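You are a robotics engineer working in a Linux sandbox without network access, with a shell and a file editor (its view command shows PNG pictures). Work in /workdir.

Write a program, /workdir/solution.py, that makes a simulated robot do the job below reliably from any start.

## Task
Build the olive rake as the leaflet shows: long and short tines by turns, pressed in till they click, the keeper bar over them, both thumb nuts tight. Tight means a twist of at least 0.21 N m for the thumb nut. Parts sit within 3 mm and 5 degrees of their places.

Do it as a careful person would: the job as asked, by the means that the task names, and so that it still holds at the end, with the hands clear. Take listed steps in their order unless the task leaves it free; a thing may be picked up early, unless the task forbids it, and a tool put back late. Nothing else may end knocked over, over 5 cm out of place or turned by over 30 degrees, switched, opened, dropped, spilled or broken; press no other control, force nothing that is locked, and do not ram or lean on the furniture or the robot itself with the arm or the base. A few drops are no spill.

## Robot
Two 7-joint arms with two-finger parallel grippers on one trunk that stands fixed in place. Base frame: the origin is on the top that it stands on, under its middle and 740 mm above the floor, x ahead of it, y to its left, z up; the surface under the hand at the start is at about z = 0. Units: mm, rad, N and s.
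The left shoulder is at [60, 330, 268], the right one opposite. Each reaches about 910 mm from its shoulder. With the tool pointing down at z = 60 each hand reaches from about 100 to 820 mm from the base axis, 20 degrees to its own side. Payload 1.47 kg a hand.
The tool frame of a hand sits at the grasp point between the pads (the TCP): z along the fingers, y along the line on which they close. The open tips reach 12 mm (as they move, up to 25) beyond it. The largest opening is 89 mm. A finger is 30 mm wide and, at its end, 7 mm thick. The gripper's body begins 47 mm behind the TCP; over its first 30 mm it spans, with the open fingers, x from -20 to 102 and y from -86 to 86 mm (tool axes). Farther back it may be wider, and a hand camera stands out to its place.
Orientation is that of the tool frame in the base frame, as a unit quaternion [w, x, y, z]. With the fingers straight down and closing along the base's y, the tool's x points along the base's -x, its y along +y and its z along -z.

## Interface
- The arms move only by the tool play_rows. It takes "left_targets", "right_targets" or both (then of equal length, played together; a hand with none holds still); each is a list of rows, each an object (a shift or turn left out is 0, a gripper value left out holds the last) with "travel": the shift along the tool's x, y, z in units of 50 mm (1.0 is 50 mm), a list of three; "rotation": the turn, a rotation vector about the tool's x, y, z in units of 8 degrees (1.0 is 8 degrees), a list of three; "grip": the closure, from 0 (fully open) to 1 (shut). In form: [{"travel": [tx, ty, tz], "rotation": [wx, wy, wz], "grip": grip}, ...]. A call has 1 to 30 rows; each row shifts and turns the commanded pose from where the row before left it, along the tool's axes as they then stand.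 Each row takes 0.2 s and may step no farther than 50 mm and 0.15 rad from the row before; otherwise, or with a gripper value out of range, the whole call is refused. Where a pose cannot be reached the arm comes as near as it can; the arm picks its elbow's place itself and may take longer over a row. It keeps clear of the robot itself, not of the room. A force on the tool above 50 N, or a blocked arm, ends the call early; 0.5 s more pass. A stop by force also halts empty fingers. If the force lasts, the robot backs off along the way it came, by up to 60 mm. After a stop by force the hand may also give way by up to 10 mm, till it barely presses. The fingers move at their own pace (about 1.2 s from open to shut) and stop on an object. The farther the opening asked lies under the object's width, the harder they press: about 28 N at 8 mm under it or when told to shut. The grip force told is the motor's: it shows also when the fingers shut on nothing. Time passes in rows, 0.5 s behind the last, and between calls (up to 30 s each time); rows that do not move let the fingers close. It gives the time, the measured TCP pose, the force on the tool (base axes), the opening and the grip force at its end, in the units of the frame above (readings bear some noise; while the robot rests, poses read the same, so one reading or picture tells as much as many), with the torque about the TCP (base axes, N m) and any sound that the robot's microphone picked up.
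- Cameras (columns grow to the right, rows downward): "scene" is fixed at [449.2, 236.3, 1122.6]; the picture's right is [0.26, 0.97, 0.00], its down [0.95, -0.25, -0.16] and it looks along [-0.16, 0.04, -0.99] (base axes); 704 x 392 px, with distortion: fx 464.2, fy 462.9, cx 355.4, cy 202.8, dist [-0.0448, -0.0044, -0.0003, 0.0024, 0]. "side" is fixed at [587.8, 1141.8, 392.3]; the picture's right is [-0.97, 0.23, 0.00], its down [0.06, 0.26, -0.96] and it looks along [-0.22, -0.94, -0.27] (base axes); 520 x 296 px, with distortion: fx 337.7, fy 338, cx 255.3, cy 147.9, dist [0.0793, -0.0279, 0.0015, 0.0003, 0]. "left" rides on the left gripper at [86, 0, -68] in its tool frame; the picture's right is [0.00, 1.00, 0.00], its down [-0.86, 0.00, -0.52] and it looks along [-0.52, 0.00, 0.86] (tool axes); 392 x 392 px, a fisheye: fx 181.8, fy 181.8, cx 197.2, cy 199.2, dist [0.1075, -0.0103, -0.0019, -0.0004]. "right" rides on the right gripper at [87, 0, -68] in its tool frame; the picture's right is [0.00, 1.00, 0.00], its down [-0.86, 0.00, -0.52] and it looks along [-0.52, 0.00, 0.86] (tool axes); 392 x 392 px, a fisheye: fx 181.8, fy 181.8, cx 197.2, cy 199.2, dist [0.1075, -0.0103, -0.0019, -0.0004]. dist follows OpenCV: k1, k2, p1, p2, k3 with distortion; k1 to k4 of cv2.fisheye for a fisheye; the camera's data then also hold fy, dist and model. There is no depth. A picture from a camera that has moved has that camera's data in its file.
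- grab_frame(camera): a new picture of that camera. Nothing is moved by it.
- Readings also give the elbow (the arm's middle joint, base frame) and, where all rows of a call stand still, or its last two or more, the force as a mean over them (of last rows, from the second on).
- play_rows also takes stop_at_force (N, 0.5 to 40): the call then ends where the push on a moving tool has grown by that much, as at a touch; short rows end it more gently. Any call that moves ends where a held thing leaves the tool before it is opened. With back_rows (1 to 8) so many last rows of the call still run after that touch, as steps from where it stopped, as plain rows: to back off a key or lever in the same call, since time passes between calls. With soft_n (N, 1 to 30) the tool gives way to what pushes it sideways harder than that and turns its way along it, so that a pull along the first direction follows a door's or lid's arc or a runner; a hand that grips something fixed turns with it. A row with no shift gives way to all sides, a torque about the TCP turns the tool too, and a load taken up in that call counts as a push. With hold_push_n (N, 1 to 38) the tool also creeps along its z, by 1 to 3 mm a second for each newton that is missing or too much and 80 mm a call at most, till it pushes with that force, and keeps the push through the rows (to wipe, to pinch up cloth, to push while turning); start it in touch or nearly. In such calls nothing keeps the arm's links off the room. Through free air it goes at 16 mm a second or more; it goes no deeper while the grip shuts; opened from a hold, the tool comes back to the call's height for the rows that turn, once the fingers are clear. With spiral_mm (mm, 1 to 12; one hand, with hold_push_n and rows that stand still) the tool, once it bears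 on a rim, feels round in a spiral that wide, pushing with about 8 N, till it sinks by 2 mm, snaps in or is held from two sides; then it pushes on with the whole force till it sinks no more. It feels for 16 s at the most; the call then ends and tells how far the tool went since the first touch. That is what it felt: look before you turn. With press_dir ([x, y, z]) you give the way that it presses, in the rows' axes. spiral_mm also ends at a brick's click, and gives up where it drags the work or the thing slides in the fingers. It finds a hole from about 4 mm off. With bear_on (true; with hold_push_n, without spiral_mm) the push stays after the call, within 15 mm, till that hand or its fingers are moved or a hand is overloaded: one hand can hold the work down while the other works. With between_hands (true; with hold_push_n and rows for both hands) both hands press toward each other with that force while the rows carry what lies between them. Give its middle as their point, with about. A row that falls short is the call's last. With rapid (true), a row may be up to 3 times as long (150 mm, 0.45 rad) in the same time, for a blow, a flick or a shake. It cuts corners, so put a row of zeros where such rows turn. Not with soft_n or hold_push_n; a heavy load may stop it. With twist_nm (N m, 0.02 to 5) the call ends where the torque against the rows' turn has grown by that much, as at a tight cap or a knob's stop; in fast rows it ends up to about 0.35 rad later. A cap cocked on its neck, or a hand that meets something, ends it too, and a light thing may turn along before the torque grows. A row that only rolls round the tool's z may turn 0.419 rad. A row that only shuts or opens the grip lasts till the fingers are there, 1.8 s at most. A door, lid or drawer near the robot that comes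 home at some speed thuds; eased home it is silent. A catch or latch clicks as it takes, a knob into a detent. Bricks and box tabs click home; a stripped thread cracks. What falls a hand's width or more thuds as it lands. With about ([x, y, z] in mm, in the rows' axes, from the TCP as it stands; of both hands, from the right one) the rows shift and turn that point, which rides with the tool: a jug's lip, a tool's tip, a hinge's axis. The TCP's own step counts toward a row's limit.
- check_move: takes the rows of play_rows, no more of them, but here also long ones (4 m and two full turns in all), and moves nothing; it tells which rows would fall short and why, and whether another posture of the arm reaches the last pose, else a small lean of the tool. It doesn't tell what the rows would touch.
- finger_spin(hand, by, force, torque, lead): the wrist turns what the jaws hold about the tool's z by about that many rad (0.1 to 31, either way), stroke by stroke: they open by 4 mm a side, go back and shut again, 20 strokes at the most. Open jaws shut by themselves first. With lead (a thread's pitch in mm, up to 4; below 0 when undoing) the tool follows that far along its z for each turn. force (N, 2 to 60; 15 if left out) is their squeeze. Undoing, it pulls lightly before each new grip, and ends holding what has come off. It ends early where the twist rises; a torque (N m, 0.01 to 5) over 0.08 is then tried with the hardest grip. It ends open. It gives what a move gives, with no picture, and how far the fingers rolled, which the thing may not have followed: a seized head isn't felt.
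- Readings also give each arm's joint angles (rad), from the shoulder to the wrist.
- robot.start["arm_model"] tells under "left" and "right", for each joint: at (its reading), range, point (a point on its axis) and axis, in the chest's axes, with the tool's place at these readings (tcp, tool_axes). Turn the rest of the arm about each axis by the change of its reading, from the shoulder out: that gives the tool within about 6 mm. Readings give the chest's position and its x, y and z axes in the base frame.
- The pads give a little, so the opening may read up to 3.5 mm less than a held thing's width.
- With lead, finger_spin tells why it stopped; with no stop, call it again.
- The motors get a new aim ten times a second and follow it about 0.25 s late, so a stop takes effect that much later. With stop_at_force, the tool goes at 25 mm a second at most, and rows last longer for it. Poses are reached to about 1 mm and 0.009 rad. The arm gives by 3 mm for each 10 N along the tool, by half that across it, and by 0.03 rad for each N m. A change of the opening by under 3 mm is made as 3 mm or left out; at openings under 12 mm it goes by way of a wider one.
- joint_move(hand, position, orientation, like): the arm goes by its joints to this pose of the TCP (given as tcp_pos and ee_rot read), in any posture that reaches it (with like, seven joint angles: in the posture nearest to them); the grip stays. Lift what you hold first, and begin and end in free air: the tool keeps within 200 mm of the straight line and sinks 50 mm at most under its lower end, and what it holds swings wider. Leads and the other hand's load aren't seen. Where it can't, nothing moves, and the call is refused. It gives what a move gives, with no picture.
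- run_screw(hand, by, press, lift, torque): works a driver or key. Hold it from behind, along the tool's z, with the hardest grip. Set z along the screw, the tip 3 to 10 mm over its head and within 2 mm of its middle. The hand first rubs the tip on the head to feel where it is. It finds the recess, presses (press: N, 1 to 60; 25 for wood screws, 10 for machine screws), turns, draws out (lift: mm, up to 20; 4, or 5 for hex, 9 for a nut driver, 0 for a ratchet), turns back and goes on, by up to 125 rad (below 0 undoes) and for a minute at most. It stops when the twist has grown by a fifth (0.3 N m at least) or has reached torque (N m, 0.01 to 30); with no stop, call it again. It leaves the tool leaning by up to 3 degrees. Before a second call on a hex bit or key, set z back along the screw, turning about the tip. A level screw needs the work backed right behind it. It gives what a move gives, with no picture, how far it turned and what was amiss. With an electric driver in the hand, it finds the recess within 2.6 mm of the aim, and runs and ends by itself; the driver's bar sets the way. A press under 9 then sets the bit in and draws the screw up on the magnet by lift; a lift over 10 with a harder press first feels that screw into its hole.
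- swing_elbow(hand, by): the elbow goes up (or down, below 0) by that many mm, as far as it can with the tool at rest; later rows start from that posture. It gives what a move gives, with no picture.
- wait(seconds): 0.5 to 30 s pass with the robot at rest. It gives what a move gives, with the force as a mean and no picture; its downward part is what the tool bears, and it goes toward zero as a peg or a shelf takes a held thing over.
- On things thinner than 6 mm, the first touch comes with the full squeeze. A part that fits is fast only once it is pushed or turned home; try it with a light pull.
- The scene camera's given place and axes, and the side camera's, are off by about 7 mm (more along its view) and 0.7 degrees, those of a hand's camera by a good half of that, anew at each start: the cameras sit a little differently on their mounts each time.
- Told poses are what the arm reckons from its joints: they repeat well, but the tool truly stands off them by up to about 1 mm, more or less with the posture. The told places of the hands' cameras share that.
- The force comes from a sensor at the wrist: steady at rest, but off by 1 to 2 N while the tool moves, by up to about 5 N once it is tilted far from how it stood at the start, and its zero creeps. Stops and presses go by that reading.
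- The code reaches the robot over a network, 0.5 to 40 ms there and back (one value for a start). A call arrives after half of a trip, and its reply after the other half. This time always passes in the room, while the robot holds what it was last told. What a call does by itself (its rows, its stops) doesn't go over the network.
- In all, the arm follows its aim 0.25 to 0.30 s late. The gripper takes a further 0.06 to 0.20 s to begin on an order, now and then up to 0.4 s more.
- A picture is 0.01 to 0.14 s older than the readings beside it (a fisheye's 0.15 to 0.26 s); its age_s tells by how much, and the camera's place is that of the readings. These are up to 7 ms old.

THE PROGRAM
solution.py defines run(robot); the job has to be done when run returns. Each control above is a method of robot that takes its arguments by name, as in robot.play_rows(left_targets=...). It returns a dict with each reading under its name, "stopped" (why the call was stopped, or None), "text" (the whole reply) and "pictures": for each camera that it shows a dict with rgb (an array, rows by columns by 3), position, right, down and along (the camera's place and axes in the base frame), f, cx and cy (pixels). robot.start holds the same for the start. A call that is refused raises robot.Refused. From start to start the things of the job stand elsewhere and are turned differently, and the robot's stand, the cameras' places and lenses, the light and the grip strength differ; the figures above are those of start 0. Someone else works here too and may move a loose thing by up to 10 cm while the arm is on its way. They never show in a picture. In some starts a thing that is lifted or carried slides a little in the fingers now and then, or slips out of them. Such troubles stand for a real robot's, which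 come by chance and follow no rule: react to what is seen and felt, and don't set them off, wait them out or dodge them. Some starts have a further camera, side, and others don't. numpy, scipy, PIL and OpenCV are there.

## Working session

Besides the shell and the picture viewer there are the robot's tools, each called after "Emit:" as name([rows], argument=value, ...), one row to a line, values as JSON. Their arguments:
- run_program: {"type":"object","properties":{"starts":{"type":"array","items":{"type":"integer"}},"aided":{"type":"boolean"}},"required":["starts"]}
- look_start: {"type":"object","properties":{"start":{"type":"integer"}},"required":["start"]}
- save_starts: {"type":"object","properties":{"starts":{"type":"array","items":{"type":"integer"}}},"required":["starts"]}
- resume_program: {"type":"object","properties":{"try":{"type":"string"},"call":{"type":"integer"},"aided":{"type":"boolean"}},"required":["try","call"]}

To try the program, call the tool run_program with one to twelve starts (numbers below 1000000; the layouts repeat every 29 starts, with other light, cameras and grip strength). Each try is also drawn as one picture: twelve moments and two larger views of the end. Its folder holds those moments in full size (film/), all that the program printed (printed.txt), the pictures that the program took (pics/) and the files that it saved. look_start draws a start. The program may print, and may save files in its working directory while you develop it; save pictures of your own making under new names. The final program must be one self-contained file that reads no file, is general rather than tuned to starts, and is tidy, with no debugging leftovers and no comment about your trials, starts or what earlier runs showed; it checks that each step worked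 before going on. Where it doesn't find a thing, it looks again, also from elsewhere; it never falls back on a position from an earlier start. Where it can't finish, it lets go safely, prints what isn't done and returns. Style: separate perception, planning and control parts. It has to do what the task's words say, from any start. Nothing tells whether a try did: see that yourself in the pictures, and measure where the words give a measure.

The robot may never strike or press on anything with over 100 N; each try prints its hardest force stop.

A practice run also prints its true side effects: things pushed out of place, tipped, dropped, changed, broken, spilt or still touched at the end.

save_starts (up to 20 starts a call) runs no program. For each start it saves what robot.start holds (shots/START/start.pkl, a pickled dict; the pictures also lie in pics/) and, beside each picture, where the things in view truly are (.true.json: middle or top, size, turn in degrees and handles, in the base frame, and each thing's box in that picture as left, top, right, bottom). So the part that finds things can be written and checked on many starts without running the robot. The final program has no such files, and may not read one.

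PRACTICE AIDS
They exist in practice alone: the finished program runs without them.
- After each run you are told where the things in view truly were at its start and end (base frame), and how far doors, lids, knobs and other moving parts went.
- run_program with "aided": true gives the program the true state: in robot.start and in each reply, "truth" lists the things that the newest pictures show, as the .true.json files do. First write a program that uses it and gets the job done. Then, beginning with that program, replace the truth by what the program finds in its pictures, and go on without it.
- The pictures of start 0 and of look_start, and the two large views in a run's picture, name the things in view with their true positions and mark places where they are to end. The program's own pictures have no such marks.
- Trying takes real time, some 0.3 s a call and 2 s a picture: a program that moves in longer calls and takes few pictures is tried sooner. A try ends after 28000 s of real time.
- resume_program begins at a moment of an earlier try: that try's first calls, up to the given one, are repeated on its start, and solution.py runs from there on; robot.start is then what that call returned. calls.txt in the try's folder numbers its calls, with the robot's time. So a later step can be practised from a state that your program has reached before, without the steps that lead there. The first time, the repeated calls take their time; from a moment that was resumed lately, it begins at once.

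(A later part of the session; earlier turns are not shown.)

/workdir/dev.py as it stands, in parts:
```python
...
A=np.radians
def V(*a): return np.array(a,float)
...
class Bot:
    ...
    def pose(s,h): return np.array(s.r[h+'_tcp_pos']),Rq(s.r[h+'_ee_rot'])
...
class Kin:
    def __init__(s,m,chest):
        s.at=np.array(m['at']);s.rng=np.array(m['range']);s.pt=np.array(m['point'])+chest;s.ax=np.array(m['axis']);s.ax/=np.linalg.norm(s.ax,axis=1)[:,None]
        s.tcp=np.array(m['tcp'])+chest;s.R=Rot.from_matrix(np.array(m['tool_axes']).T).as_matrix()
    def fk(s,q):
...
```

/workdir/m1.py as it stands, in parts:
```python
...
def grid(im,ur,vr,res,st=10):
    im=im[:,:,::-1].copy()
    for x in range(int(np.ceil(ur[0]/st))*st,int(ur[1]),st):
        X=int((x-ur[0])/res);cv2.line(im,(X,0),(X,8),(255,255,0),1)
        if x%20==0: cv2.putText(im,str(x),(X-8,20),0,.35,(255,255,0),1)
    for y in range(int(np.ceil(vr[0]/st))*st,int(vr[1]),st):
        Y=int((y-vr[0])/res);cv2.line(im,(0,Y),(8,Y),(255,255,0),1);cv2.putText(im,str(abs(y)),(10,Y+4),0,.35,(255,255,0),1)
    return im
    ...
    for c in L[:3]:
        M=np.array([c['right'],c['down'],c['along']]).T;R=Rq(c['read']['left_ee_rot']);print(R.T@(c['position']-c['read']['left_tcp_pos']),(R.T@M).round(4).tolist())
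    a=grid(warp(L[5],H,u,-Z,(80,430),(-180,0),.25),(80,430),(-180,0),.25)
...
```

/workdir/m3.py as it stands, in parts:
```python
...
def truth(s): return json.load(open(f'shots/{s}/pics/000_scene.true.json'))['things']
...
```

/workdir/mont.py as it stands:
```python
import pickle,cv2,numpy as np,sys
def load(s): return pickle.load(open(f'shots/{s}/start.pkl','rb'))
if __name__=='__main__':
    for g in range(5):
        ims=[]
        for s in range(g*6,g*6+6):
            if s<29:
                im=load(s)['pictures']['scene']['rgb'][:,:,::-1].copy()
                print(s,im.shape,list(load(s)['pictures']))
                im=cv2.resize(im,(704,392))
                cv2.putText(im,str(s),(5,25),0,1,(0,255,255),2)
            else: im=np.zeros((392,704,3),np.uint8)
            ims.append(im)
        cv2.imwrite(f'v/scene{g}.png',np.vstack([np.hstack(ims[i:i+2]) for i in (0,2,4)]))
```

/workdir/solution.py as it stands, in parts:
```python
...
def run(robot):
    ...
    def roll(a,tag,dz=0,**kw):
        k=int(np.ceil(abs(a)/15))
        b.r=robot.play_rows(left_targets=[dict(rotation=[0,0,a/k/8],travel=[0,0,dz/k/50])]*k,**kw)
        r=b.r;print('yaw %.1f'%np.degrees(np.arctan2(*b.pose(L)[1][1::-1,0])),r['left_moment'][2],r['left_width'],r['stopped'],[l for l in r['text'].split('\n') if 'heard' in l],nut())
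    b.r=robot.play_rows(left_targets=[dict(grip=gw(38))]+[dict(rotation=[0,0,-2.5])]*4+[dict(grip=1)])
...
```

View /workdir/v/a.png

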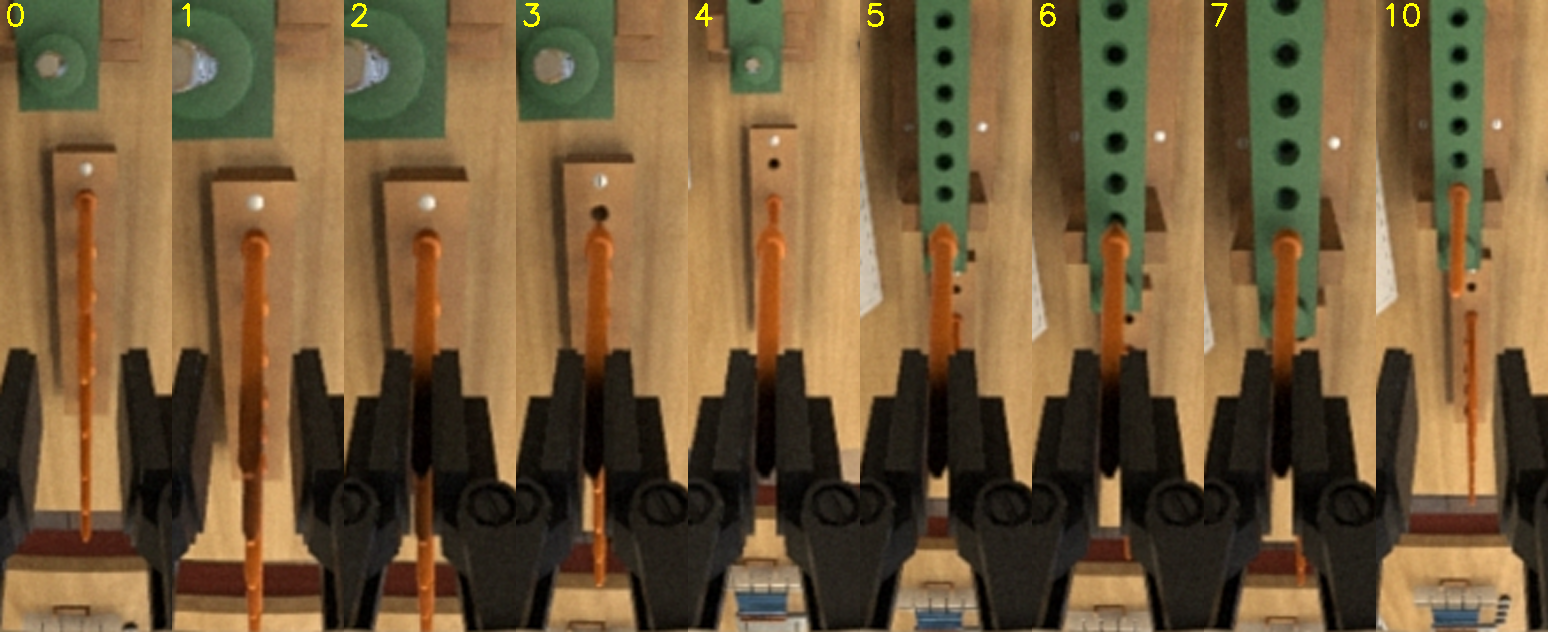

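```bash
mkdir -p /workdir/src && cd /workdir && cat > src/a_base.py <<'E'
"""Builds the olive rake: long tines, short tines, keeper bar, two thumb nuts.

The file has four parts: geometry, perception (pictures to places), planning (places to
poses and paths) and control (the robot's moves and the steps of the job).
Lengths are in mm, angles in rad, forces in N, twists in N m.
"""
import itertools
from dataclasses import dataclass

import cv2
import numpy as np
from scipy.optimize import least_squares
from scipy.spatial.transform import Rotation

# The kit. Places along the head are counted from its middle, heights from the table.
HEAD_LENGTH, HEAD_WIDTH = 340.0, 32.0
SOCKET_Z, SOCKET_RADIUS = 118.0, 6.2
SOCKETS = 22.0 * np.arange(-5, 6)
STUDS, STUD_TOP = (-152.0, 152.0), 160.0
RACK_Z, RACK_PITCH = 30.0, 34.0
BAR_LENGTH, BAR_WIDTH, BAR_HEIGHT, BAR_SEAT = 340.0, 32.0, 12.0, 130.0
NUT_RADIUS, NUT_HEIGHT, NUT_LEAD = 15.0, 16.0, 1.25

UP = np.array([0.0, 0.0, 1.0])
HANDS = ("left", "right")


# ======================================================================================
# Geometry
# ======================================================================================

def vec(*values):
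    return np.array(values, float)


def norm(v):
    return np.linalg.norm(v, axis=-1)


def wrap(angle):
    return (angle + np.pi) % (2 * np.pi) - np.pi


def heading(angle):
    return vec(np.cos(angle), np.sin(angle), 0.0)


def bearing(v):
    return np.arctan2(v[..., 1], v[..., 0])


def at_height(point, z):
    return vec(point[0], point[1], z)


def turn(rotation_vector):
    return Rotation.from_rotvec(rotation_vector).as_matrix()


def turn_vector(matrix):
    return Rotation.from_matrix(matrix).as_rotvec()


def pointing_down(yaw, tilt=0.0):
    """Tool axes with the camera's side toward yaw; a tilt above 0 raises the camera."""
    side = heading(yaw)
    return np.column_stack([side, np.cross(-UP, side), -UP]) @ turn([0.0, tilt, 0.0])


@dataclass
class Pose:
    """A frame: its origin and its axes (columns) in the base frame."""
    p: np.ndarray
    R: np.ndarray

    @staticmethod
    def level(point, yaw):
        return Pose(np.array(point, float), turn(UP * yaw))

    @staticmethod
    def placing(local, point, R):
        """The frame with axes R that has its own point `local` at `point`."""
        return Pose(point - R @ local, R)

    @property
    def yaw(self):
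        return bearing(self.R[:, 0])

    def to_base(self, local):
        return self.p + np.asarray(local, float) @ self.R.T

    def to_local(self, point):
        return (np.asarray(point, float) - self.p) @ self.R

    def shifted(self, shift):
        return Pose(self.p + shift, self.R)

    def raised(self, by):
        return self.shifted(UP * by)

    def gap(self, other):
        """Distance and angle to another frame."""
        return norm(other.p - self.p), norm(turn_vector(self.R.T @ other.R))


E
cat > src/b_view.py <<'E'
# ======================================================================================
# Perception
# ======================================================================================

class View:
    """A picture with its camera's model. `mount` corrects the camera's told place and axes."""

    def __init__(self, picture, mount=np.zeros(6)):
        self.picture = picture
        self.rgb = picture["rgb"]
        told = np.array([picture["right"], picture["down"], picture["along"]], float)
        self.position = np.array(picture["position"]) + mount[:3] @ told
        self.axes = turn(mount[3:]) @ told
        self.focal = vec(picture["f"], picture.get("fy", picture["f"]))
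        self.centre = vec(picture["cx"], picture["cy"])
        self.dist = list(picture.get("dist", [])) + [0.0] * 5
        self.fisheye = picture.get("model") == "fisheye"
        self.usable = np.full(self.rgb.shape[:2], 0 if self.fisheye else 255, np.uint8)
        if self.fisheye:
            middle = tuple(int(c) for c in self.centre)
            cv2.circle(self.usable, middle, int(1.17 * self.focal[0]), 255, -1)

    def project(self, points):
        x, y, z = np.moveaxis((points - self.position) @ self.axes.T, -1, 0)
        k = self.dist
        if self.fisheye:
            radius = np.hypot(x, y) + 1e-9
            angle = np.minimum(np.arctan2(radius, z), 1.6)
            scale = angle * np.polyval([k[3], k[2], k[1], k[0], 1.0], angle ** 2) / radius
            flat = x * scale, y * scale
        else:
            depth = np.maximum(z, 0.6 * np.hypot(x, y) + 1e-9)
            a, b = x / depth, y / depth
            r2 = a * a + b * b
            scale = np.polyval([k[4], k[1], k[0], 1.0], r2)
            flat = (a * scale + 2 * k[2] * a * b + k[3] * (r2 + 2 * a * a),
                    b * scale + 2 * k[3] * a * b + k[2] * (r2 + 2 * b * b))
        return np.stack(flat, -1) * self.focal + self.centre

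    def hide(self, points):
        """Leaves out the part of the picture that the hull of these points covers."""
        pixels = np.clip(self.project(points), -2000, 3000).astype(np.int32)
        cv2.fillConvexPoly(self.usable, cv2.convexHull(pixels), 0)


class Patch:
    """A view laid out on the x-y plane of a frame: columns run along x, rows along y."""

    def __init__(self, view, frame, half_x, half_y, step):
        self.frame, self.step = frame, step
        self.xs = step * np.arange(-int(half_x / step), int(half_x / step) + 1)
        self.ys = step * np.arange(-int(half_y / step), int(half_y / step) + 1)
        x, y = np.meshgrid(self.xs, self.ys)
        pixels = view.project(frame.to_base(np.stack([x, y, 0 * x], -1))).astype(np.float32)
        self.rgb = np.maximum(cv2.remap(view.rgb.astype(np.float32), pixels, None,
                                        cv2.INTER_CUBIC), 0.0)
        self.seen = cv2.remap(view.usable, pixels, None, cv2.INTER_NEAREST) > 0

    def smooth(self, image, sigma):
        return cv2.GaussianBlur(image.astype(np.float32), (0, 0), sigma / self.step)

    def sample(self, image, x, y):
        """The image's values at places in the frame, for arrays of one shape."""
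        x, y = np.broadcast_arrays(x, y)
        cols = ((x - self.xs[0]) / self.step).astype(np.float32).reshape(-1, x.shape[-1])
        rows = ((y - self.ys[0]) / self.step).astype(np.float32).reshape(-1, x.shape[-1])
        image = image.astype(np.float32)
        parts = [cv2.remap(image, cols[i:i + 30000], rows[i:i + 30000], cv2.INTER_LINEAR)
                 for i in range(0, len(cols), 30000)]
        return np.concatenate(parts).reshape(x.shape)

    def kernel(self, reach, shape):
        """An averaging kernel over the places (x, y) for which shape(x, y) holds."""
        count = int(reach / self.step) + 1
        span = self.step * np.arange(-count, count + 1)
        weights = shape(*np.meshgrid(span, span)).astype(np.float32)
        return weights / weights.sum()

    def mean(self, image, kernel):
        return cv2.filter2D(image.astype(np.float32), -1, kernel, borderType=cv2.BORDER_CONSTANT)

    def ring_mean(self, image, inner, outer):
        return self.mean(image, self.kernel(
            outer, lambda x, y: (np.hypot(x, y) >= inner) & (np.hypot(x, y) <= outer)))

    def point(self, row, col):
        return self.frame.to_base([self.xs[col], self.ys[row], 0.0])


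def ramp(value, low, high):
    return np.clip((value - low) / (high - low), 0.0, 1.0)


def greenness(rgb):
    red, green, blue = np.moveaxis(rgb, -1, 0)
    return ramp((green - np.maximum(red, blue)) / (green + 15.0), 0.04, 0.16)


def best_strip(patch, evidence, length, width, rim, yaws):
    """The strip with most evidence on it and least around it: its frame and that lead."""
    best = (None, -np.inf)
    for yaw in yaws:
        def inside(x, y, margin=0.0):
            along = x * np.cos(yaw) + y * np.sin(yaw)
            across = y * np.cos(yaw) - x * np.sin(yaw)
            return (abs(along) <= length / 2 + margin) & (abs(across) <= width / 2 + margin)
        reach = length / 2 + width + rim
        kernel = (patch.kernel(reach, inside)
                  - patch.kernel(reach, lambda x, y: inside(x, y, rim) & ~inside(x, y, rim / 3)))
        score = patch.mean(evidence, kernel)
        row, col = np.unravel_index(np.argmax(score), score.shape)
        if score[row, col] > best[1]:
            best = (Pose.level(patch.point(row, col), patch.frame.yaw + yaw), score[row, col])
    return best


def find_head(views):
    """The head's rough frame (x along it, y away from the robot), or None."""
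    found = []
    for view in views:
        patch = Patch(view, Pose.level([350.0, 0.0, SOCKET_Z], 0.0), 500, 700, 5.0)
        green = greenness(patch.smooth(patch.rgb, 3.0)) * patch.seen
        found.append(best_strip(patch, green, HEAD_LENGTH, HEAD_WIDTH, 45.0,
                                np.radians(np.arange(0, 180, 2.5))))
    frame, score = max(found, key=lambda item: item[1])
    if score < 0.4:
        return None
    facing_away = frame.R[:, 1] @ frame.p > 0
    return Pose.level(at_height(frame.p, 0.0), frame.yaw + (0.0 if facing_away else np.pi))


def fit_circle(patch, image, x, y, radius, reach):
    """The middle of the circle near (x, y) across which the image rises most evenly."""
    angles = np.linspace(0, 2 * np.pi, 36, endpoint=False)
    span = np.linspace(-reach, reach, 25)
    xs, ys = np.meshgrid(x + span, y + span)

    def ring(r):
        return patch.sample(image, xs[..., None] + r * np.cos(angles),
                            ys[..., None] + r * np.sin(angles))
    rise = ring(radius + 0.7) - ring(radius - 0.7)
    score = np.tanh(rise / (np.percentile(abs(rise), 75) + 1e-6)).mean(-1)
    weights = np.maximum(score - 0.93 * score.max(), 0.0) + 1e-12
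    return np.average(xs, weights=weights), np.average(ys, weights=weights), score.max()


def find_sockets(view, head, slack):
    """The pixels of the head's sockets by their numbers. The frame may be off by `slack`."""
    patch = Patch(view, head.raised(SOCKET_Z), 135 + slack, 25 + 1.5 * slack, 0.5)
    rgb = patch.smooth(patch.rgb, 0.5)
    level = np.log(rgb[..., 1] + 8.0)
    around = patch.ring_mean(greenness(rgb) * patch.seen, 8.0, 10.5)
    dip = patch.ring_mean(level, 8.0, 10.5) - patch.ring_mean(level, 0.0, 5.5)
    hole = ramp(dip, 0.0, 0.8) * ramp(around, 0.6, 0.9)
    shifts = np.arange(-slack, slack + 0.1, 1.0)
    dx, dy, slope, scale = (grid.ravel() for grid in np.meshgrid(
        shifts, shifts, np.linspace(-1, 1, 15) * slack / 300, np.linspace(0.94, 1.06, 9)))
    xs = dx[:, None] + scale[:, None] * SOCKETS
    ys = dy[:, None] + slope[:, None] * SOCKETS
    scores = patch.sample(hole, xs, ys)
    best = np.argmax(scores.sum(1))
    found = {}
    for number in np.flatnonzero(scores[best] > 0.25):
        x, y, fit = fit_circle(patch, level, xs[best, number], ys[best, number],
                               SOCKET_RADIUS * scale[best], 2.5)
        if fit > 0.55:
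            found[number] = view.project(patch.frame.to_base([x, y, 0.0]))
    return found


def fit_head_and_mount(sightings, head):
    """The head's frame and the camera's mount error that explain the sockets seen.

    Each sighting is a picture with its find_sockets result. Also gives the misfit in pixels.
    """
    spread = vec(4.0, 4.0, 6.0, 0.008, 0.008, 0.008)

    def unpack(values):
        return Pose.level(head.p + vec(*values[:2], 0.0), head.yaw + values[2] / 200), values[3:] * spread

    def misfits(values):
        frame, mount = unpack(values)
        return np.concatenate([
            (View(picture, mount).project(frame.to_base([[SOCKETS[n], 0.0, SOCKET_Z] for n in found]))
             - np.array(list(found.values()))).ravel() for picture, found in sightings])

    fit = least_squares(lambda values: np.r_[misfits(values), 0.6 * values[3:]], np.zeros(9),
                        loss="soft_l1", f_scale=0.7)
    return *unpack(fit.x), float(np.sqrt(np.mean(misfits(fit.x) ** 2)))


E
cat > build.sh <<'E'
#!/bin/bash
cd /workdir; cat src/[a-y]_*.py > core.py
E
chmod +x build.sh; ./build.sh; cat > t1.py <<'E'
import core as C, time
from m3 import *
t=time.time()
for s in range(49):
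    st=load(s);H,u,n=frame(s);o=[]
    for k in('scene','left','right','side'):
        f=C.find_head([C.View(st['pictures'][k])])
        o.append('   none      ' if f is None else '%4.0f %4.0f %4.1f'%((f.p-H)@u,(f.p-H)@n,np.degrees(C.wrap(f.yaw-C.bearing(u)))))
    print(s,' | '.join(o))
print(time.time()-t)
E
python t1.py
```

```text
0   15    5  0.0 |    4   -6  0.0 |    4   -6  0.0 |  -38  -27  0.0
1    3    1  0.0 |  -40   -6  2.5 |   -1    5  0.0 |  -11  -13  0.0
2  -47   -6 -2.5 |    3   -6 -0.0 |   -1   -2 -0.0 |   28  -16 -2.5
3    1   -2  0.0 |    4   -6  0.0 |    8   -2  0.0 |   18  -48 22.5
4   -3    8 -0.0 |   -3   -6 -0.0 |   86   -9 -0.0 |   11    1 -0.0
5    4    1 -0.0 |    8    5 -0.0 |   75  -13  2.5 |    8   -2 -0.0
6    3   16 -0.0 |    3    1 -0.0 |   -4   -6 -0.0 |   24  -20 -2.5
7    1   12  0.0 |    8   -2  0.0 |   -6   -2  0.0 |  -38  -20  2.5
8  -17  -13 -0.0 |    8   -2 -0.0 |   82  -13  2.5 |   36   -9 -2.5
9  -17  -27  0.0 |    4   -6  0.0 |    1   -2  0.0 |  -24   -6  2.5
10    4  -13  0.0 |    8   -9  0.0 |    4    8  0.0 |   25  -27 17.5
11   -1    5  0.0 |    6   -9  0.0 |   -1    5  0.0 |   -8   -9  2.5
12   10   16 -0.0 |    6   -2 -0.0 |   -4   -6 -0.0 |  -64    5  5.0
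13    3    1 -0.0 |    3    1 -0.0 |   45  -13  2.5 |  -96  -13  5.0
14   -3   -6  0.0 |    1   -2  0.0 |    8    5  0.0 |  -17   -6  2.5
15   -3    1  0.0 |  -13   -2  2.5 |    1   -2  0.0 |  -10   -6  0.0
16    4    1  0.0 |    1   -9 -2.5 |    4    1  0.0 |  -13   -2  0.0
17    1   -9  0.0 |    8   -2  0.0 |   11    1  0.0 |  -13   -9  2.5
18    4   -6  0.0 |    8   -9  0.0 |   -3   -6  0.0 |   -6   -9  0.0
19   -3   -6  0.0 |    4   -6  0.0 |   15    5  0.0 |  -21   -9  2.5
20    4   -6  0.0 |    4   -6  2.5 |    8   -2  0.0 |  -13    5  0.0
21   -6  -16  0.0 |    1   -2  0.0 |   11    1  0.0 |    1   -2  0.0
22   -4    1 -0.0 |   -1   -2 -0.0 |    6  -16 -0.0 |   13   -2 -2.5
23   10  -20 -0.0 |   -1    5 -0.0 |    6  -16 -2.5 |   21   -2 -0.0
24   -3  -20  0.0 |   -3   -6  2.5 |    1   -2  0.0 |   50  -16 17.5
25   -3  -13  0.0 |    8   -2  0.0 |   15   -2  0.0 |  -45  -20  2.5
26    none       |    6   -2 -0.0 |   -1  -16 -0.0 |   24  -13 -0.0
27  -21   -2  0.0 |   -3  -13  0.0 |    4    1  0.0 |  -28  -16  0.0
28    8    5  0.0 |    4   -6  0.0 |   15    5  0.0 |  -28  -16  2.5
29   -6  -16  0.0 |  -42   -9 -2.5 |    4    1  0.0 |    8  -30 12.5
30   -4  -13  0.0 |  -33  -13 -2.5 |    3    1  0.0 |  -25    1  0.0
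31   -4    8 -0.0 |    3    1 -0.0 |   -8   -2 -0.0 |   31  -27 -2.5
32  -10    8  0.0 |  -31  -20  2.5 |   18    1  0.0 |   -6    5  0.0
33    4  -13 -0.0 |   -3    1 -0.0 |   36   -9 -2.5 |   40  -27 -2.5
34   -6    5 -0.0 |    1   -2 -0.0 |  107  -16  5.0 |   11   -6 -0.0
35    6   -2 -0.0 |    3    1 -0.0 |    3  -27  2.5 | -121   -9  5.0
36  -10    1  0.0 |    4   -6  0.0 |    8    5  0.0 |  -59  -55  0.0
37    none       |    8   -2 -0.0 |   82  -13  2.5 |    4   -6 -0.0
38  -17   -6  0.0 |   -3   -6  0.0 |    4   -6  0.0 |  -10  -13  0.0
39    4    8  0.0 |  -35  -16  2.5 |   11    1  0.0 |  -24   -6  2.5
40   21    5  0.0 |  -40  -13  2.5 |    3    1  0.0 |   21   -2  0.0
41    6   -2 -0.0 |   -1    5 -0.0 |   -4    1 -0.0 |   35  -23 -0.0
42    none       |   -1   -9 -0.0 |    3   -6 -0.0 |   28  -16 -2.5
43    1   12  0.0 |  -38  -20 -2.5 |    4    1  0.0 |   -3   -6  0.0
44  -17  -13  0.0 |   -3  -13  2.5 |    1   -2  0.0 |  -24    1  2.5
45    1   -2  0.0 |    8  -16  0.0 |   15   -2  0.0 |   11   -6  2.5
46    4    1  0.0 |   15   -9  0.0 |   15    5  0.0 |   11    1  0.0
47   -6   -2  0.0 |    4    1  0.0 |    8    5  0.0 |  -10    1  0.0
48  -10    1  0.0 |  -42   -9 -2.5 |   15    5  0.0 |  -24   -6  2.5
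38.039451599121094
```

```bash
cd /workdir && cat > t1.py <<'E'
import core as C, time
from dev import *
L=pickle.load(open('runs/004_start0/log.pkl','rb'))[:5]+[pickle.load(open('runs/005_start0/log.pkl','rb'))[i] for i in(5,6,7)]
for z in(116,118,120,122,124):
    C.SOCKET_Z=z;t=time.time()
    head=C.Pose.level([385,180,0],A(-134));mount=np.zeros(6);S=[]
    for it in range(2):
        S=[]
        for c in L:
            f=C.find_sockets(C.View(c,mount),head,12 if it==0 and not S else 4)
            if f:S.append((c,f))
            if it==0: head,mount,r=C.fit_head_and_mount(S,head)
        head,mount,r=C.fit_head_and_mount(S,head)
    print(z,[len(f) for c,f in S],head.p,np.degrees(head.yaw),mount[:3],np.degrees(mount[3:]),'%.3f'%r,time.time()-t)
E
python t1.py
```

```text
116 [11, 10, 10, 10, 9, 10, 9, 7] [380.36 184.31   0.  ] -135.24097178733118 [ 2.94 -0.02  7.48] [-0.09  0.45 -0.21] 0.272 0.7331948280334473
118 [11, 10, 10, 10, 9, 10, 9, 7] [380.68 184.03   0.  ] -135.05703259453497 [2.59 1.22 5.93] [-0.14  0.35 -0.06] 0.265 0.6584289073944092
120 [11, 10, 10, 10, 9, 10, 9, 7] [380.92 183.78   0.  ] -134.90351078925983 [2.26 2.37 4.36] [-0.19  0.26  0.07] 0.334 0.6423907279968262
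122 [11, 10, 10, 10, 9, 10, 9, 7] [381.16 183.6    0.  ] -134.7687176276536 [1.95 3.21 2.77] [-0.15  0.17  0.18] 0.460 0.6426823139190674
124 [11, 10, 10, 10, 9, 10, 9, 7] [381.35 183.35   0.  ] -134.6465448055511 [1.57 4.22 1.13] [-0.17  0.08  0.28] 0.613 0.6396682262420654
```

```bash
cd /workdir && cat > t1.py <<'E'
from dev import *
ims=[]
for r in('008','009'):
  L=pickle.load(open(f'runs/{r}_start0/log.pkl','rb'))
  for i,c in enumerate(L):
    print(r,i,c['cam'],c['read']['left_tcp_pos'],c['read']['left_width'])
    if c['cam']=='left':
        im=cv2.resize(c['rgb'][20:350,110:290,::-1],None,fx=1.45,fy=1.45,interpolation=cv2.INTER_CUBIC);cv2.putText(im,r+'.%d'%i,(5,25),0,.7,(0,255,255),2);ims.append(im)
print(len(ims))
cv2.imwrite('v/a.png',np.hstack(ims[:6]))
E
python t1.py
```

```text
008 0 left [515.7, 636.1, 59.6] 52.7
008 1 left [515.7, 636.8, 26.2] 31.9
008 2 left [514.9, 636.7, 36.0] 31.9
008 3 left [515.1, 636.0, 96.0] 31.9
008 4 side [515.1, 636.0, 96.0] 31.9
009 0 left [487.0, 288.1, 289.9] 31.9
009 1 scene [487.0, 288.1, 289.9] 31.9
009 2 left [486.3, 288.3, 269.3] 31.9
009 3 left [486.7, 288.2, 199.8] 31.9
009 4 left [486.9, 288.3, 171.3] 31.9
009 5 side [486.9, 288.3, 171.3] 31.9
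009 6 left [485.3, 288.7, 300.0] 48.7
009 7 left [345.4, 219.7, 338.6] 48.7
10
```

View /workdir/v/a.png

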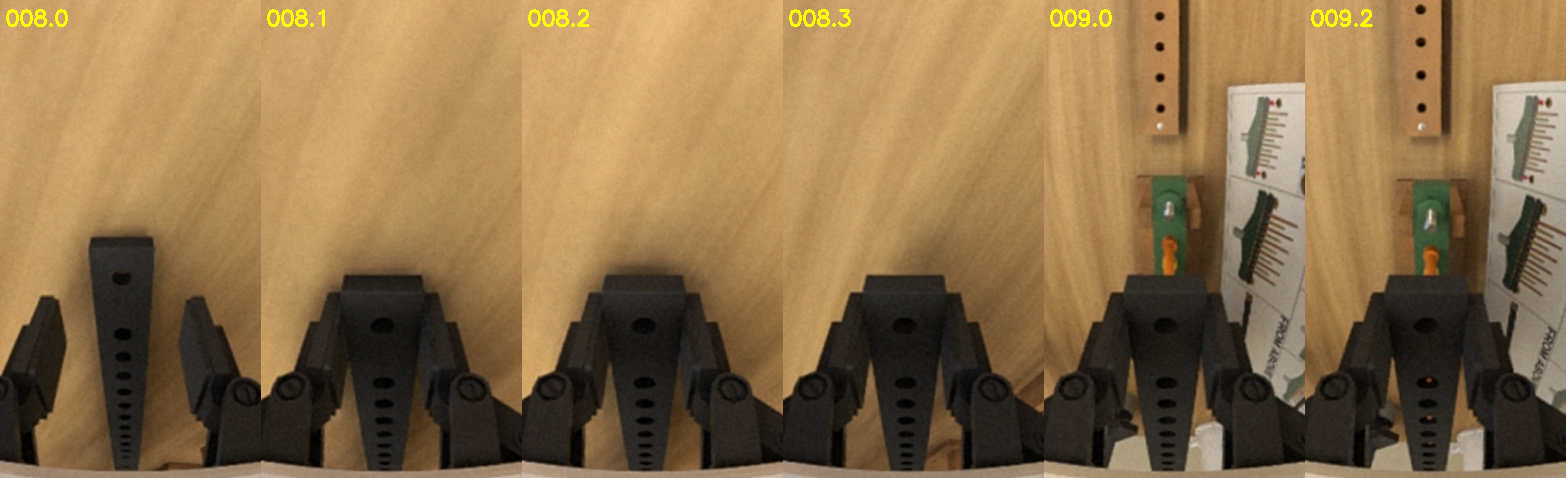

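```bash
cd /workdir && cat > t1.py <<'E'
from m3 import *
o=[];r=[]
for s in range(29):
    H,u,n=frame(s);T=truth(s)
    f=lambda p:V((V(*p[:2],0)-H)@u,(V(*p[:2],0)-H)@n)
    l=[t for t in T if t['name']=='leaflet'][0];c=f(l['centre']);a=A(l['yaw'])-np.arctan2(u[1],u[0])
    e=V(np.cos(a),np.sin(a));g=V(-e[1],e[0]);g*=np.sign(g[1])
    cs=sorted([(c+k*210*e-96.5*g).round().astype(int).tolist() for k in(-1,1)])
    o.append(cs)
    r.append([f(t['centre']) for t in T if 'tine' in t['name']])
print(o)
r=np.array([sorted(map(tuple,x)) for x in r]);print(r.mean(0).T,r.std(0).max())
E
python t1.py
```

```text
[[[-262, 69], [157, 91]], [[-337, 181], [83, 174]], [[-279, 152], [141, 137]], [[-268, 73], [152, 95]], [[-190, 84], [226, 142]], [[-152, 117], [253, 226]], [[-237, 234], [162, 104]], [[-318, 55], [99, 99]], [[-131, 88], [284, 153]], [[-317, 77], [101, 114]], [[-269, 243], [143, 163]], [[-285, 69], [119, 185]], [[-258, 89], [161, 74]], [[-211, 233], [206, 182]], [[-325, 138], [94, 175]], [[-189, 184], [230, 206]], [[-200, 233], [206, 124]], [[-336, 183], [73, 89]], [[-182, 119], [237, 90]], [[-264, 112], [147, 199]], [[-252, 193], [167, 207]], [[-222, 82], [180, 205]], [[-166, 88], [234, 218]], [[-81, 101], [328, 195]], [[-285, 99], [132, 150]], [[-244, 120], [173, 171]], [[-151, 96], [268, 126]], [[-355, 196], [62, 145]], [[-327, 212], [75, 90]]]
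[[-404.93 -370.99 -336.8  -302.69 -268.75 -234.81  241.83  275.77  309.79  343.73  377.84]
 [ -10.36  -10.36  -10.12   -9.95   -9.95   -9.95   -9.9    -9.9    -9.97   -9.97  -10.14]] 0.33609635671755334
```

```bash
cd /workdir && cat > src/e_plan.py <<'E'
# ======================================================================================
# Planning
# ======================================================================================

TRANSIT_Z = 320.0      # the hand passes over everything on the table at this height
ROLL_LIMIT = 2.8       # how far the camera's side may be turned from pointing outward


class Kinematics:
    """One arm's joints, for many poses at once."""

    def __init__(self, model, chest):
        self.zero = np.array(model["at"])
        self.limits = np.array(model["range"])
        self.points = chest.to_base(model["point"])
        self.axes = np.array(model["axis"]) @ chest.R.T
        self.axes /= norm(self.axes)[:, None]
        tool_axes = Rotation.from_matrix(np.array(model["tool_axes"]).T).as_matrix()
        self.tool = Pose(chest.to_base(model["tcp"]), chest.R @ tool_axes)
        self.shoulder = self.points[0]
        self.sense = np.sign(self.axes[0, 2])

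    def forward(self, joints):
        """TCP places, tool axes, and a point on and the direction of each joint's axis."""
        R, shift = np.tile(np.eye(3), (len(joints), 1, 1)), np.zeros((len(joints), 3))
        points, axes = [], []
        for i, (point, axis) in enumerate(zip(self.points, self.axes)):
            points.append(R @ point + shift)
            axes.append(R @ axis)
            R = R @ turn((joints[:, i, None] - self.zero[i]) * axis)
            shift = points[-1] - R @ point
        return R @ self.tool.p + shift, R @ self.tool.R, np.stack(points, 1), np.stack(axes, 1)

    def solve(self, poses):
        """Elbow-up joint angles for the poses, and which of them are in reach."""
        p, R = np.array([pose.p for pose in poses]), np.array([pose.R for pose in poses])
        joints = np.tile([0.0, 0.0, 0.0, 1.4, 0.0, 1.4, 0.0], (len(poses), 1))
        joints[:, 0] = self.sense * bearing(p - 250 * R[:, :, 2] - self.shoulder)
        joints[:, 6] = -self.sense * np.array([self.split(pose)[1] for pose in poses])
        free = [0, 1, 3, 4, 5, 6]
        for _ in range(30):
            tcp, tool_axes, points, axes = self.forward(joints)
            error = np.hstack([(p - tcp) / 300, turn_vector(R @ tool_axes.transpose(0, 2, 1))])
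            if abs(error).max() < 1e-3:
                break
            J = np.concatenate([np.cross(axes, tcp[:, None] - points) / 300, axes], 2)[:, free]
            step = np.linalg.solve(J @ J.transpose(0, 2, 1) + 1e-4 * np.eye(6),
                                   J @ error[..., None])[..., 0]
            joints[:, free] += step / np.maximum(1.0, abs(step).max(1, keepdims=True) / 0.4)
        margin = vec(0.1, 0.05, 0.1, 0.01, 0.1, 0.05, 0.1)
        within = (joints > self.limits[:, 0] + margin) & (joints < self.limits[:, 1] - margin)
        return joints, (abs(error).max(1) < 3e-3) & within.all(1) & (joints[:, 3] > 0.45)

    def links(self, joints):
        """Spheres around the arm from the shoulder to the wrist: middles and radii."""
        _, _, points, axes = self.forward(joints)
        shoulder, upper, elbow, wrist, flange = (points[:, i] for i in (1, 2, 3, 5, 6))
        middles = [shoulder + side * 50 * axes[:, 1] for side in (-1, 1)]
        middles += [shoulder + t * (upper - shoulder) for t in (0.35, 0.7, 1.0)]
        middles += [elbow + side * 45 * axes[:, 3] for side in (-1, 1)]
        middles += [elbow + t * (wrist - elbow) for t in (0.25, 0.5, 0.75)]
        middles += [wrist + side * 45 * axes[:, 5] for side in (-1, 1)]
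        middles += [flange, (flange + wrist) / 2]
        return np.stack(middles, 1), vec(*[55] * 5, *[50] * 5, *[45] * 4)

    def split(self, pose):
        """The tool's lean (a rotation vector) and roll, as seen along the arm's plane."""
        relative = turn(-UP * bearing(pose.p - self.shoulder)) @ pose.R
        axis = np.cross(-UP, relative[:, 2])
        lean = axis / (norm(axis) + 1e-12) * np.arctan2(norm(axis), -relative[2, 2])
        return lean, bearing(turn(-lean) @ relative[:, 0])

    def join(self, point, lean, roll):
        outward = turn(UP * bearing(point - self.shoulder))
        return Pose(point, outward @ turn(lean) @ pointing_down(roll))

    def sweep(self, start, goal, start_roll=None):
        """Poses a row apart from start to goal, round the shoulder and within the wrist's range."""
        (lean0, roll0), (lean1, roll1) = self.split(start), self.split(goal)
        if start_roll is not None:
            roll0 = start_roll + wrap(roll0 - start_roll)
        offsets = [(pose.p - self.shoulder) * vec(1, 1, 0) for pose in (start, goal)]
        (radius0, radius1), (angle0, angle1) = norm(offsets), bearing(np.array(offsets))
        line = offsets[0] + np.linspace(0, 1, 30)[:, None] * (offsets[1] - offsets[0])
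        straight = norm(line).min() > min(radius0, radius1, 280.0) - 1.0

        def pose_at(t):
            point = start.p + t * (goal.p - start.p)
            if not straight:
                outward = heading(angle0 + t * (angle1 - angle0))
                point = at_height(self.shoulder + (radius0 + t * (radius1 - radius0)) * outward,
                                  point[2])
            return self.join(point, lean0 + t * (lean1 - lean0), roll0 + t * (roll1 - roll0))

        count = 1
        while True:
            poses = [pose_at(t) for t in np.linspace(0, 1, count + 1)]
            stride = max(max(a.gap(b)[0] / 45, a.gap(b)[1] / 0.135) for a, b in zip(poses, poses[1:]))
            if stride <= 1 and count >= abs(roll1 - roll0) / 0.3:
                return poses[1:]
            count = max(count + 1, int(count * stride))


def straight_line(start, goal, step=45.0, angle=0.135):
    distance, rotation = start.gap(goal)
    count = int(max(1, np.ceil(distance / step), np.ceil(rotation / angle)))
    spin = turn_vector(start.R.T @ goal.R)
    return [Pose(start.p + t * (goal.p - start.p), start.R @ turn(t * spin))
            for t in np.arange(1, count + 1) / count]


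def tip_reach(width):
    """How far the fingertips reach beyond the TCP at this opening."""
    return np.sqrt(55.0 ** 2 - ((width - 18.0) / 2) ** 2) - 29.9


def box_points(xs, ys, zs, spacing=22.0):
    spans = [np.linspace(low, high, int(abs(high - low) / spacing) + 2) for low, high in (xs, ys, zs)]
    return np.array(list(itertools.product(*spans)))


def hand_parts(width):
    """Points that fill the hand's parts, in tool axes: fingers and their links, body, camera."""
    half, tip = width / 2, tip_reach(width)
    parts = []
    for side in (-1, 1):
        parts.append(np.vstack([box_points((-15, 15), (side * half, side * (half + 7)), (tip, tip)),
                                box_points((-15, 15), (side * half, side * (half + 13)), (-14, 5))]))
        parts.append(np.vstack([box_points((-18, 18), (side * half, side * (half + 24)), (-25, -25)),
                                box_points((-20, 20), (side * 8, side * (half + 42)), (-78, -50))]))
    parts.append(box_points((-36, 36), (-52, 52), (-150, -79), 36.0))
    parts.append(box_points((-58, -36), (-14, 14), (-120, -82), 40.0))
    parts.append(np.vstack([box_points((68, 104), (-22, 22), (-105, -47)),
                            box_points((40, 100), (-20, 20), (-150, -120), 40.0)]))
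    return parts


class Box:
    def __init__(self, frame, xs, ys, zs):
        low, high = np.sort([xs, ys, zs]).T
        self.frame, self.half = Pose(frame.to_base((low + high) / 2), frame.R), (high - low) / 2

    def distance(self, points):
        beyond = abs(self.frame.to_local(points)) - self.half
        return norm(np.maximum(beyond, 0.0)) + np.minimum(beyond.max(-1), 0.0)


class Rod:
    def __init__(self, start, end, radius):
        self.start, self.span, self.radius = np.array(start, float), np.subtract(end, start), radius

    def distance(self, points):
        offsets = points - self.start
        along = np.clip(offsets @ self.span / (self.span @ self.span + 1e-9), 0.0, 1.0)
        return norm(offsets - along[..., None] * self.span) - self.radius


def robot_body(shoulders):
    """The robot's fixed parts: its camera mast and the arms' pedestals."""
    base = Pose.level([0, 0, 0], 0.0)
    body = {"mast foot": Rod([0, 0, -20], [0, 0, 10], 52.0),
            "mast neck": Rod([0, 0, 40], [0, 0, 70], 40.0),
            "mast plate": Box(base, (-115, 68), (-30, 30), (88, 112)),
            "mast": Rod([0, 0, 110], [-200, 0, 830], 22.0)}
    for hand, shoulder in shoulders.items():
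        body[hand + " flange"] = Box(Pose.level(at_height(shoulder, 0), 0.0), (-58, 58), (-58, 58), (0, 10))
        body[hand + " pedestal"] = Rod(at_height(shoulder, 0), shoulder, 50.0)
    return body


def surroundings(head):
    """The head in its jig, and the room behind it that belongs to the leaflet and the wall."""
    things = {"head": Box(head, (-170, 170), (-16, 16), (0, BAR_SEAT)),
              "jig": Box(head, (-150, 150), (-45, 45), (0, 100)),
              "jig plate": Box(head, (-185, 185), (-50, 50), (0, 16)),
              "wall": Box(head, (-1500, 1500), (450, 900), (0, 1500))}
    for u in STUDS:
        things["stud", u] = Rod(head.to_base([u, 0, BAR_SEAT]), head.to_base([u, 0, STUD_TOP - 4]), 4.0)
    for low in (0, 90, 180):
        things["leaflet", low] = Box(head, (-340, 340), (75 + 0.36 * low, 450), (low, low + 90))
    return things


@dataclass
class Mover:
    """An arm with what it carries (points in tool axes) among the things it has to avoid."""
    kinematics: Kinematics
    hand: str
    shape: np.ndarray
    obstacles: dict

    def clearance(self, poses):
        """The least gap to any obstacle at each pose; -inf where it is out of reach."""
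        joints, reached = self.kinematics.solve(poses)
        points = np.array([pose.to_base(self.shape) for pose in poses])
        links, radii = self.kinematics.links(joints)
        # The links' spheres are generous, and the robot has the last word on its own body.
        radii = radii - 15.0
        gap = (links[..., 2] - radii).min(1)
        gap = np.minimum(gap, norm(points[:, :, None] - links[:, None, :4]).min((1, 2)) - 50.0)
        for name, thing in self.obstacles.items():
            gap = np.minimum(gap, thing.distance(points).min(1))
            if name not in (self.hand + " flange", self.hand + " pedestal"):
                gap = np.minimum(gap, (thing.distance(links) - radii).min(1))
        above_table = points[..., 2].min(1) > 0.0
        return np.where(reached & above_table, gap, -np.inf)

    def is_clear(self, poses, margin):
        halves = [straight_line(a, b, 1e9, 1e9)[0].shifted((a.p - b.p) / 2) for a, b in zip(poses, poses[1:])]
        return self.clearance(poses + halves).min() >= margin

    def ways_up(self, pose, height, margin):
        """Poses at transit height, the plainest first, that have a clear way to `pose`."""
        lean, roll = self.kinematics.split(pose)
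        outward = heading(bearing(pose.p - self.kinematics.shoulder))
        sideways = np.cross(UP, outward)
        for z in dict.fromkeys([max(height, pose.p[2]), height, height + 80]):
            for out, side in [(0, 0), (70, 0), (-70, 0), (0, 80), (0, -80), (150, 0), (-150, 0),
                              (90, 120), (90, -120), (-90, 120), (-90, -120), (-240, 0)]:
                point = at_height(pose.p + out * outward + side * sideways, z)
                for kept in ((1.0, 0.0) if norm(lean) > 0.05 else (1.0,)):
                    via = self.kinematics.join(point, kept * lean, roll)
                    if self.is_clear(self.kinematics.sweep(pose, via), margin):
                        yield via

    def routes(self, start, start_roll, goal, height):
        """Clear paths from start to goal, as lists of poses, the plainest first."""
        sweep = self.kinematics.sweep
        margin = min(15.0, self.clearance([goal])[0] - 2.0)
        start_gap = self.clearance([start])[0]
        if not np.isfinite(margin):
            return
        if np.isfinite(start_gap):
            margin = min(margin, start_gap - 2.0)
        direct = sweep(start, goal, start_roll)
        skip = 0 if np.isfinite(start_gap) else 2
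        if self.is_clear(direct[skip:] + [goal], margin):
            yield direct
        exits = list(itertools.islice(self.ways_up(start, height, margin), 3)) or [start.raised(40)]
        for entry in itertools.islice(self.ways_up(goal, height, margin), 4):
            for exit_ in exits:
                across = sweep(exit_, entry, start_roll)
                if self.is_clear(across[skip:] + [entry], margin):
                    yield sweep(start, exit_) + across + sweep(entry, goal)


E
./build.sh; cat > t1.py <<'E'
import core as C, time
from m3 import *
for s in range(29):
    st=load(s);H,u,n=frame(s);T=truth(s);t0=time.time()
    chest=C.Pose(np.array(st['chest position']),np.array(st['chest axes']).T)
    K={h:C.Kinematics(st['arm_model'][h],chest) for h in C.HANDS};head=C.Pose.level(H,C.bearing(u))
    near='left' if H[1]>0 else 'right';far='right' if H[1]>0 else 'left'
    obs={**C.robot_body({h:K[h].shoulder for h in K}),**C.surroundings(head)}
    obs['r1']=C.Box(head,(-435,-205),(-26,6),(0,30));obs['r2']=C.Box(head,(212,408),(-26,6),(0,30))
    for i in range(0,11,2): obs['t',i]=C.Rod(head.to_base([22*(i-5),0,130]),head.to_base([22*(i-5),0,250]),4)
    out=[]
    for t in T:
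        if 'nut' not in t['name']: continue
        N=V(*t['centre'][:2],0);o=str(N[:2].astype(int))
        for h in(near,far):
            m=C.Mover(K[h],h,np.vstack(C.hand_parts(46)),obs);P=[];tag=[]
            for tilt in(0,15,-15,30,-28,45):
                for roll in range(-150,151,15):
                    R=C.pointing_down(C.bearing(N-K[h].shoulder)+A(roll),A(tilt))
                    x=-np.sign(tilt)*8*min(1,abs(tilt)/20);p=C.Pose.placing(V(x,0,20),N+V(0,0,0),R)
                    low=p.to_base(np.vstack(C.hand_parts(30)))[:,2].min();p=p.raised(4-low)
                    P.append(p);tag.append((tilt,roll))
            c=np.minimum(m.clearance(P),m.clearance([p.shifted(-p.R[:,2]*50) for p in P]))
            cost=np.array([abs(a)*.3+abs(b)*.02 for a,b in tag])-np.minimum(c,25)
            i=np.argmin(cost);o+=' %s %s c%.0f n%d'%(h[0],tag[i],c[i],(c>10).sum())
        out.append(o.ljust(66))
    print(s,*out,'%.1f'%(time.time()-t0))
E
python t1.py
```

```text
0 [179 355] l (-28, 0) c35 n15 r (-15, -75) c35 n18                  [115 111] l (0, 0) c34 n52 r (0, 0) c36 n79                        0.7
1 [53 81] l (45, -60) c18 n3 r (-28, -30) c25 n14                    [-83  67] l (-28, -120) c23 n10 r (45, 135) c18 n4                 0.7
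2 [ 390 -468] r (0, 0) c95 n123 l (45, 15) c29 n3                    [ 467 -503] r (0, 0) c87 n125 l (0, -150) c-inf n0                 0.7
3 [176 119] l (0, -150) c18 n24 r (0, 60) c21 n42                    [89  7] l (-15, 90) c7 n0 r (-15, -90) c7 n0                       0.7
4 [ 416 -298] r (0, -120) c0 n0 l (0, -15) c-1 n0                    [ 266 -421] r (0, 0) c118 n89 l (15, 0) c45 n17                    0.8
5 [ 356 -343] r (0, 0) c29 n87 l (15, 30) c27 n20                    [ 310 -452] r (0, 0) c147 n109 l (30, 0) c31 n9                    0.8
6 [ 422 -384] r (0, -75) c24 n54 l (45, 45) c24 n3                   [ 390 -446] r (0, 0) c74 n117 l (45, 30) c49 n3                    0.7
7 [105 160] l (-15, 0) c47 n33 r (0, -15) c39 n89                    [119  45] l (-15, 135) c23 n11 r (-15, -30) c23 n14                0.7
8 [ 327 -395] r (0, 0) c89 n106 l (15, 0) c31 n18                    [ 386 -539] r (0, 0) c149 n126 l (0, -150) c-inf n0                0.7
9 [214 284] l (-15, 15) c38 n31 r (0, 0) c46 n70                     [147  90] l (0, 0) c31 n41 r (0, 0) c32 n69                        0.8
10 [208 -65] l (0, -150) c-5 n0 r (0, 75) c-4 n0                      [ 30 106] l (0, -150) c17 n16 r (-15, 0) c28 n29                   0.7
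11 [225 172] l (0, 150) c8 n2 r (-15, 60) c30 n18                     [ 42 128] l (15, -90) c30 n37 r (-15, 30) c42 n58                  0.7
12 [ 417 -454] r (0, 0) c73 n117 l (45, 15) c12 n1                    [ 463 -415] r (0, 0) c25 n89 l (45, 30) c11 n1                     0.7
13 [ 475 -487] r (0, 0) c74 n119 l (0, -150) c-inf n0                 [ 580 -517] r (0, 0) c30 n113 l (0, -150) c-inf n0                 0.8
14 [ 93 109] l (0, 15) c25 n44 r (0, -15) c27 n67                     [50 69] l (-15, 135) c8 n1 r (-15, -30) c13 n7                     0.7
15 [204 226] l (-15, -60) c30 n30 r (0, 0) c44 n67                    [124 136] l (-15, -15) c32 n34 r (0, 0) c54 n87                    0.8
16 [102  17] l (-15, 75) c14 n10 r (-15, -60) c14 n8                  [ 63 123] l (-15, 75) c25 n39 r (0, 0) c25 n71                     0.7
17 [199 129] l (0, -135) c11 n3 r (-15, 60) c18 n13                   [84 17] l (-15, 90) c6 n0 r (-15, -60) c5 n0                       0.7
18 [ 82 235] l (-28, -15) c17 n4 r (45, 15) c16 n4                    [ 69 114] l (0, 30) c24 n47 r (0, 0) c25 n63                       0.7
19 [272 209] l (0, 150) c8 n1 r (-15, 60) c21 n16                     [69 60] l (-28, 135) c19 n6 r (-28, -45) c21 n6                    0.8
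20 [214 181] l (0, 150) c17 n12 r (-15, 30) c31 n35                   [88 54] l (-28, 120) c24 n9 r (-28, -45) c29 n13                   0.7
21 [237 150] l (0, -150) c1 n0 r (0, 60) c3 n1                        [198 -65] l (0, -150) c3 n0 r (0, 75) c3 n0                        0.7
22 [ 435 -523] r (0, 0) c119 n126 l (0, -150) c-inf n0                [ 532 -449] r (0, 45) c32 n105 l (0, -150) c-inf n0                0.8
23 [ 400 -385] r (0, 15) c25 n78 l (30, 45) c30 n6                    [ 401 -545] r (0, 0) c148 n126 l (0, -150) c-inf n0                0.8
24 [235 209] l (0, 150) c20 n24 r (-15, 30) c35 n46                   [81 37] l (-28, 120) c15 n3 r (-28, -60) c19 n3                    0.7
25 [159 123] l (0, 0) c24 n52 r (0, -45) c26 n70                      [-16 192] l (-15, 0) c38 n27 r (0, 0) c24 n45                      0.7
26 [ 241 -446] r (0, 0) c108 n85 l (30, 0) c32 n11                    [ 489 -438] r (0, 0) c37 n105 l (0, -150) c-inf n0                 0.8
27 [196 103] l (-15, -135) c13 n3 r (-15, 90) c14 n5                  [128  28] l (-15, 45) c20 n4 r (-15, -105) c19 n6                  0.7
28 [182 205] l (-15, -45) c36 n32 r (0, 0) c46 n78                    [112  75] l (15, -105) c26 n18 r (-15, 0) c31 n35                  0.8
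```

```bash
cd /workdir && cat > t1.py <<'E'
import core as C
from dev import *
L=pickle.load(open('runs/004_start0/log.pkl','rb'));L11=pickle.load(open('runs/011_start0/log.pkl','rb'))
head=C.Pose.level([380.7,184,0],A(-135.06));mount=np.r_[2.59,1.22,5.93,A([-0.14,0.35,-0.06])]
def draw(c,boxes,sc,crop):
    v=C.View(c,mount);im=cv2.resize(c['rgb'][:,:,::-1],None,fx=sc,fy=sc,interpolation=cv2.INTER_CUBIC)
    for fr,xs,ys,zs in boxes:
        cs=np.array(list(C.itertools.product(xs,ys,zs)),float)
        for i in range(8):
            for b in(1,2,4):
                if not i&b:
                    P=cs[i]+np.linspace(0,1,30)[:,None]*(cs[i|b]-cs[i]);px=(v.project(fr.to_base(P))+.5)*sc-.5
                    cv2.polylines(im,[px.astype(np.int32)],False,(255,255,0),1)
    x0,y0,x1,y1=[int(k*sc) for k in crop];return im[y0:y1,x0:x1]
B=[(head,(-185,185),(-50,50),(0,16)),(head,(-150,150),(-45,45),(0,100)),(head,(212,408),(-26,6),(0,30)),(head,(-435,-205),(-26,6),(0,30)),(C.Pose.level([0,0,0],0),(-115,68),(-30,30),(88,112))]
a=draw(L[5],B,2,(0,40,392,300));b=draw(L11[0],B,2,(0,0,392,260))
cv2.imwrite('v/a.png',np.hstack([a,b]))
E
python t1.py
```

```text
(no output)
```

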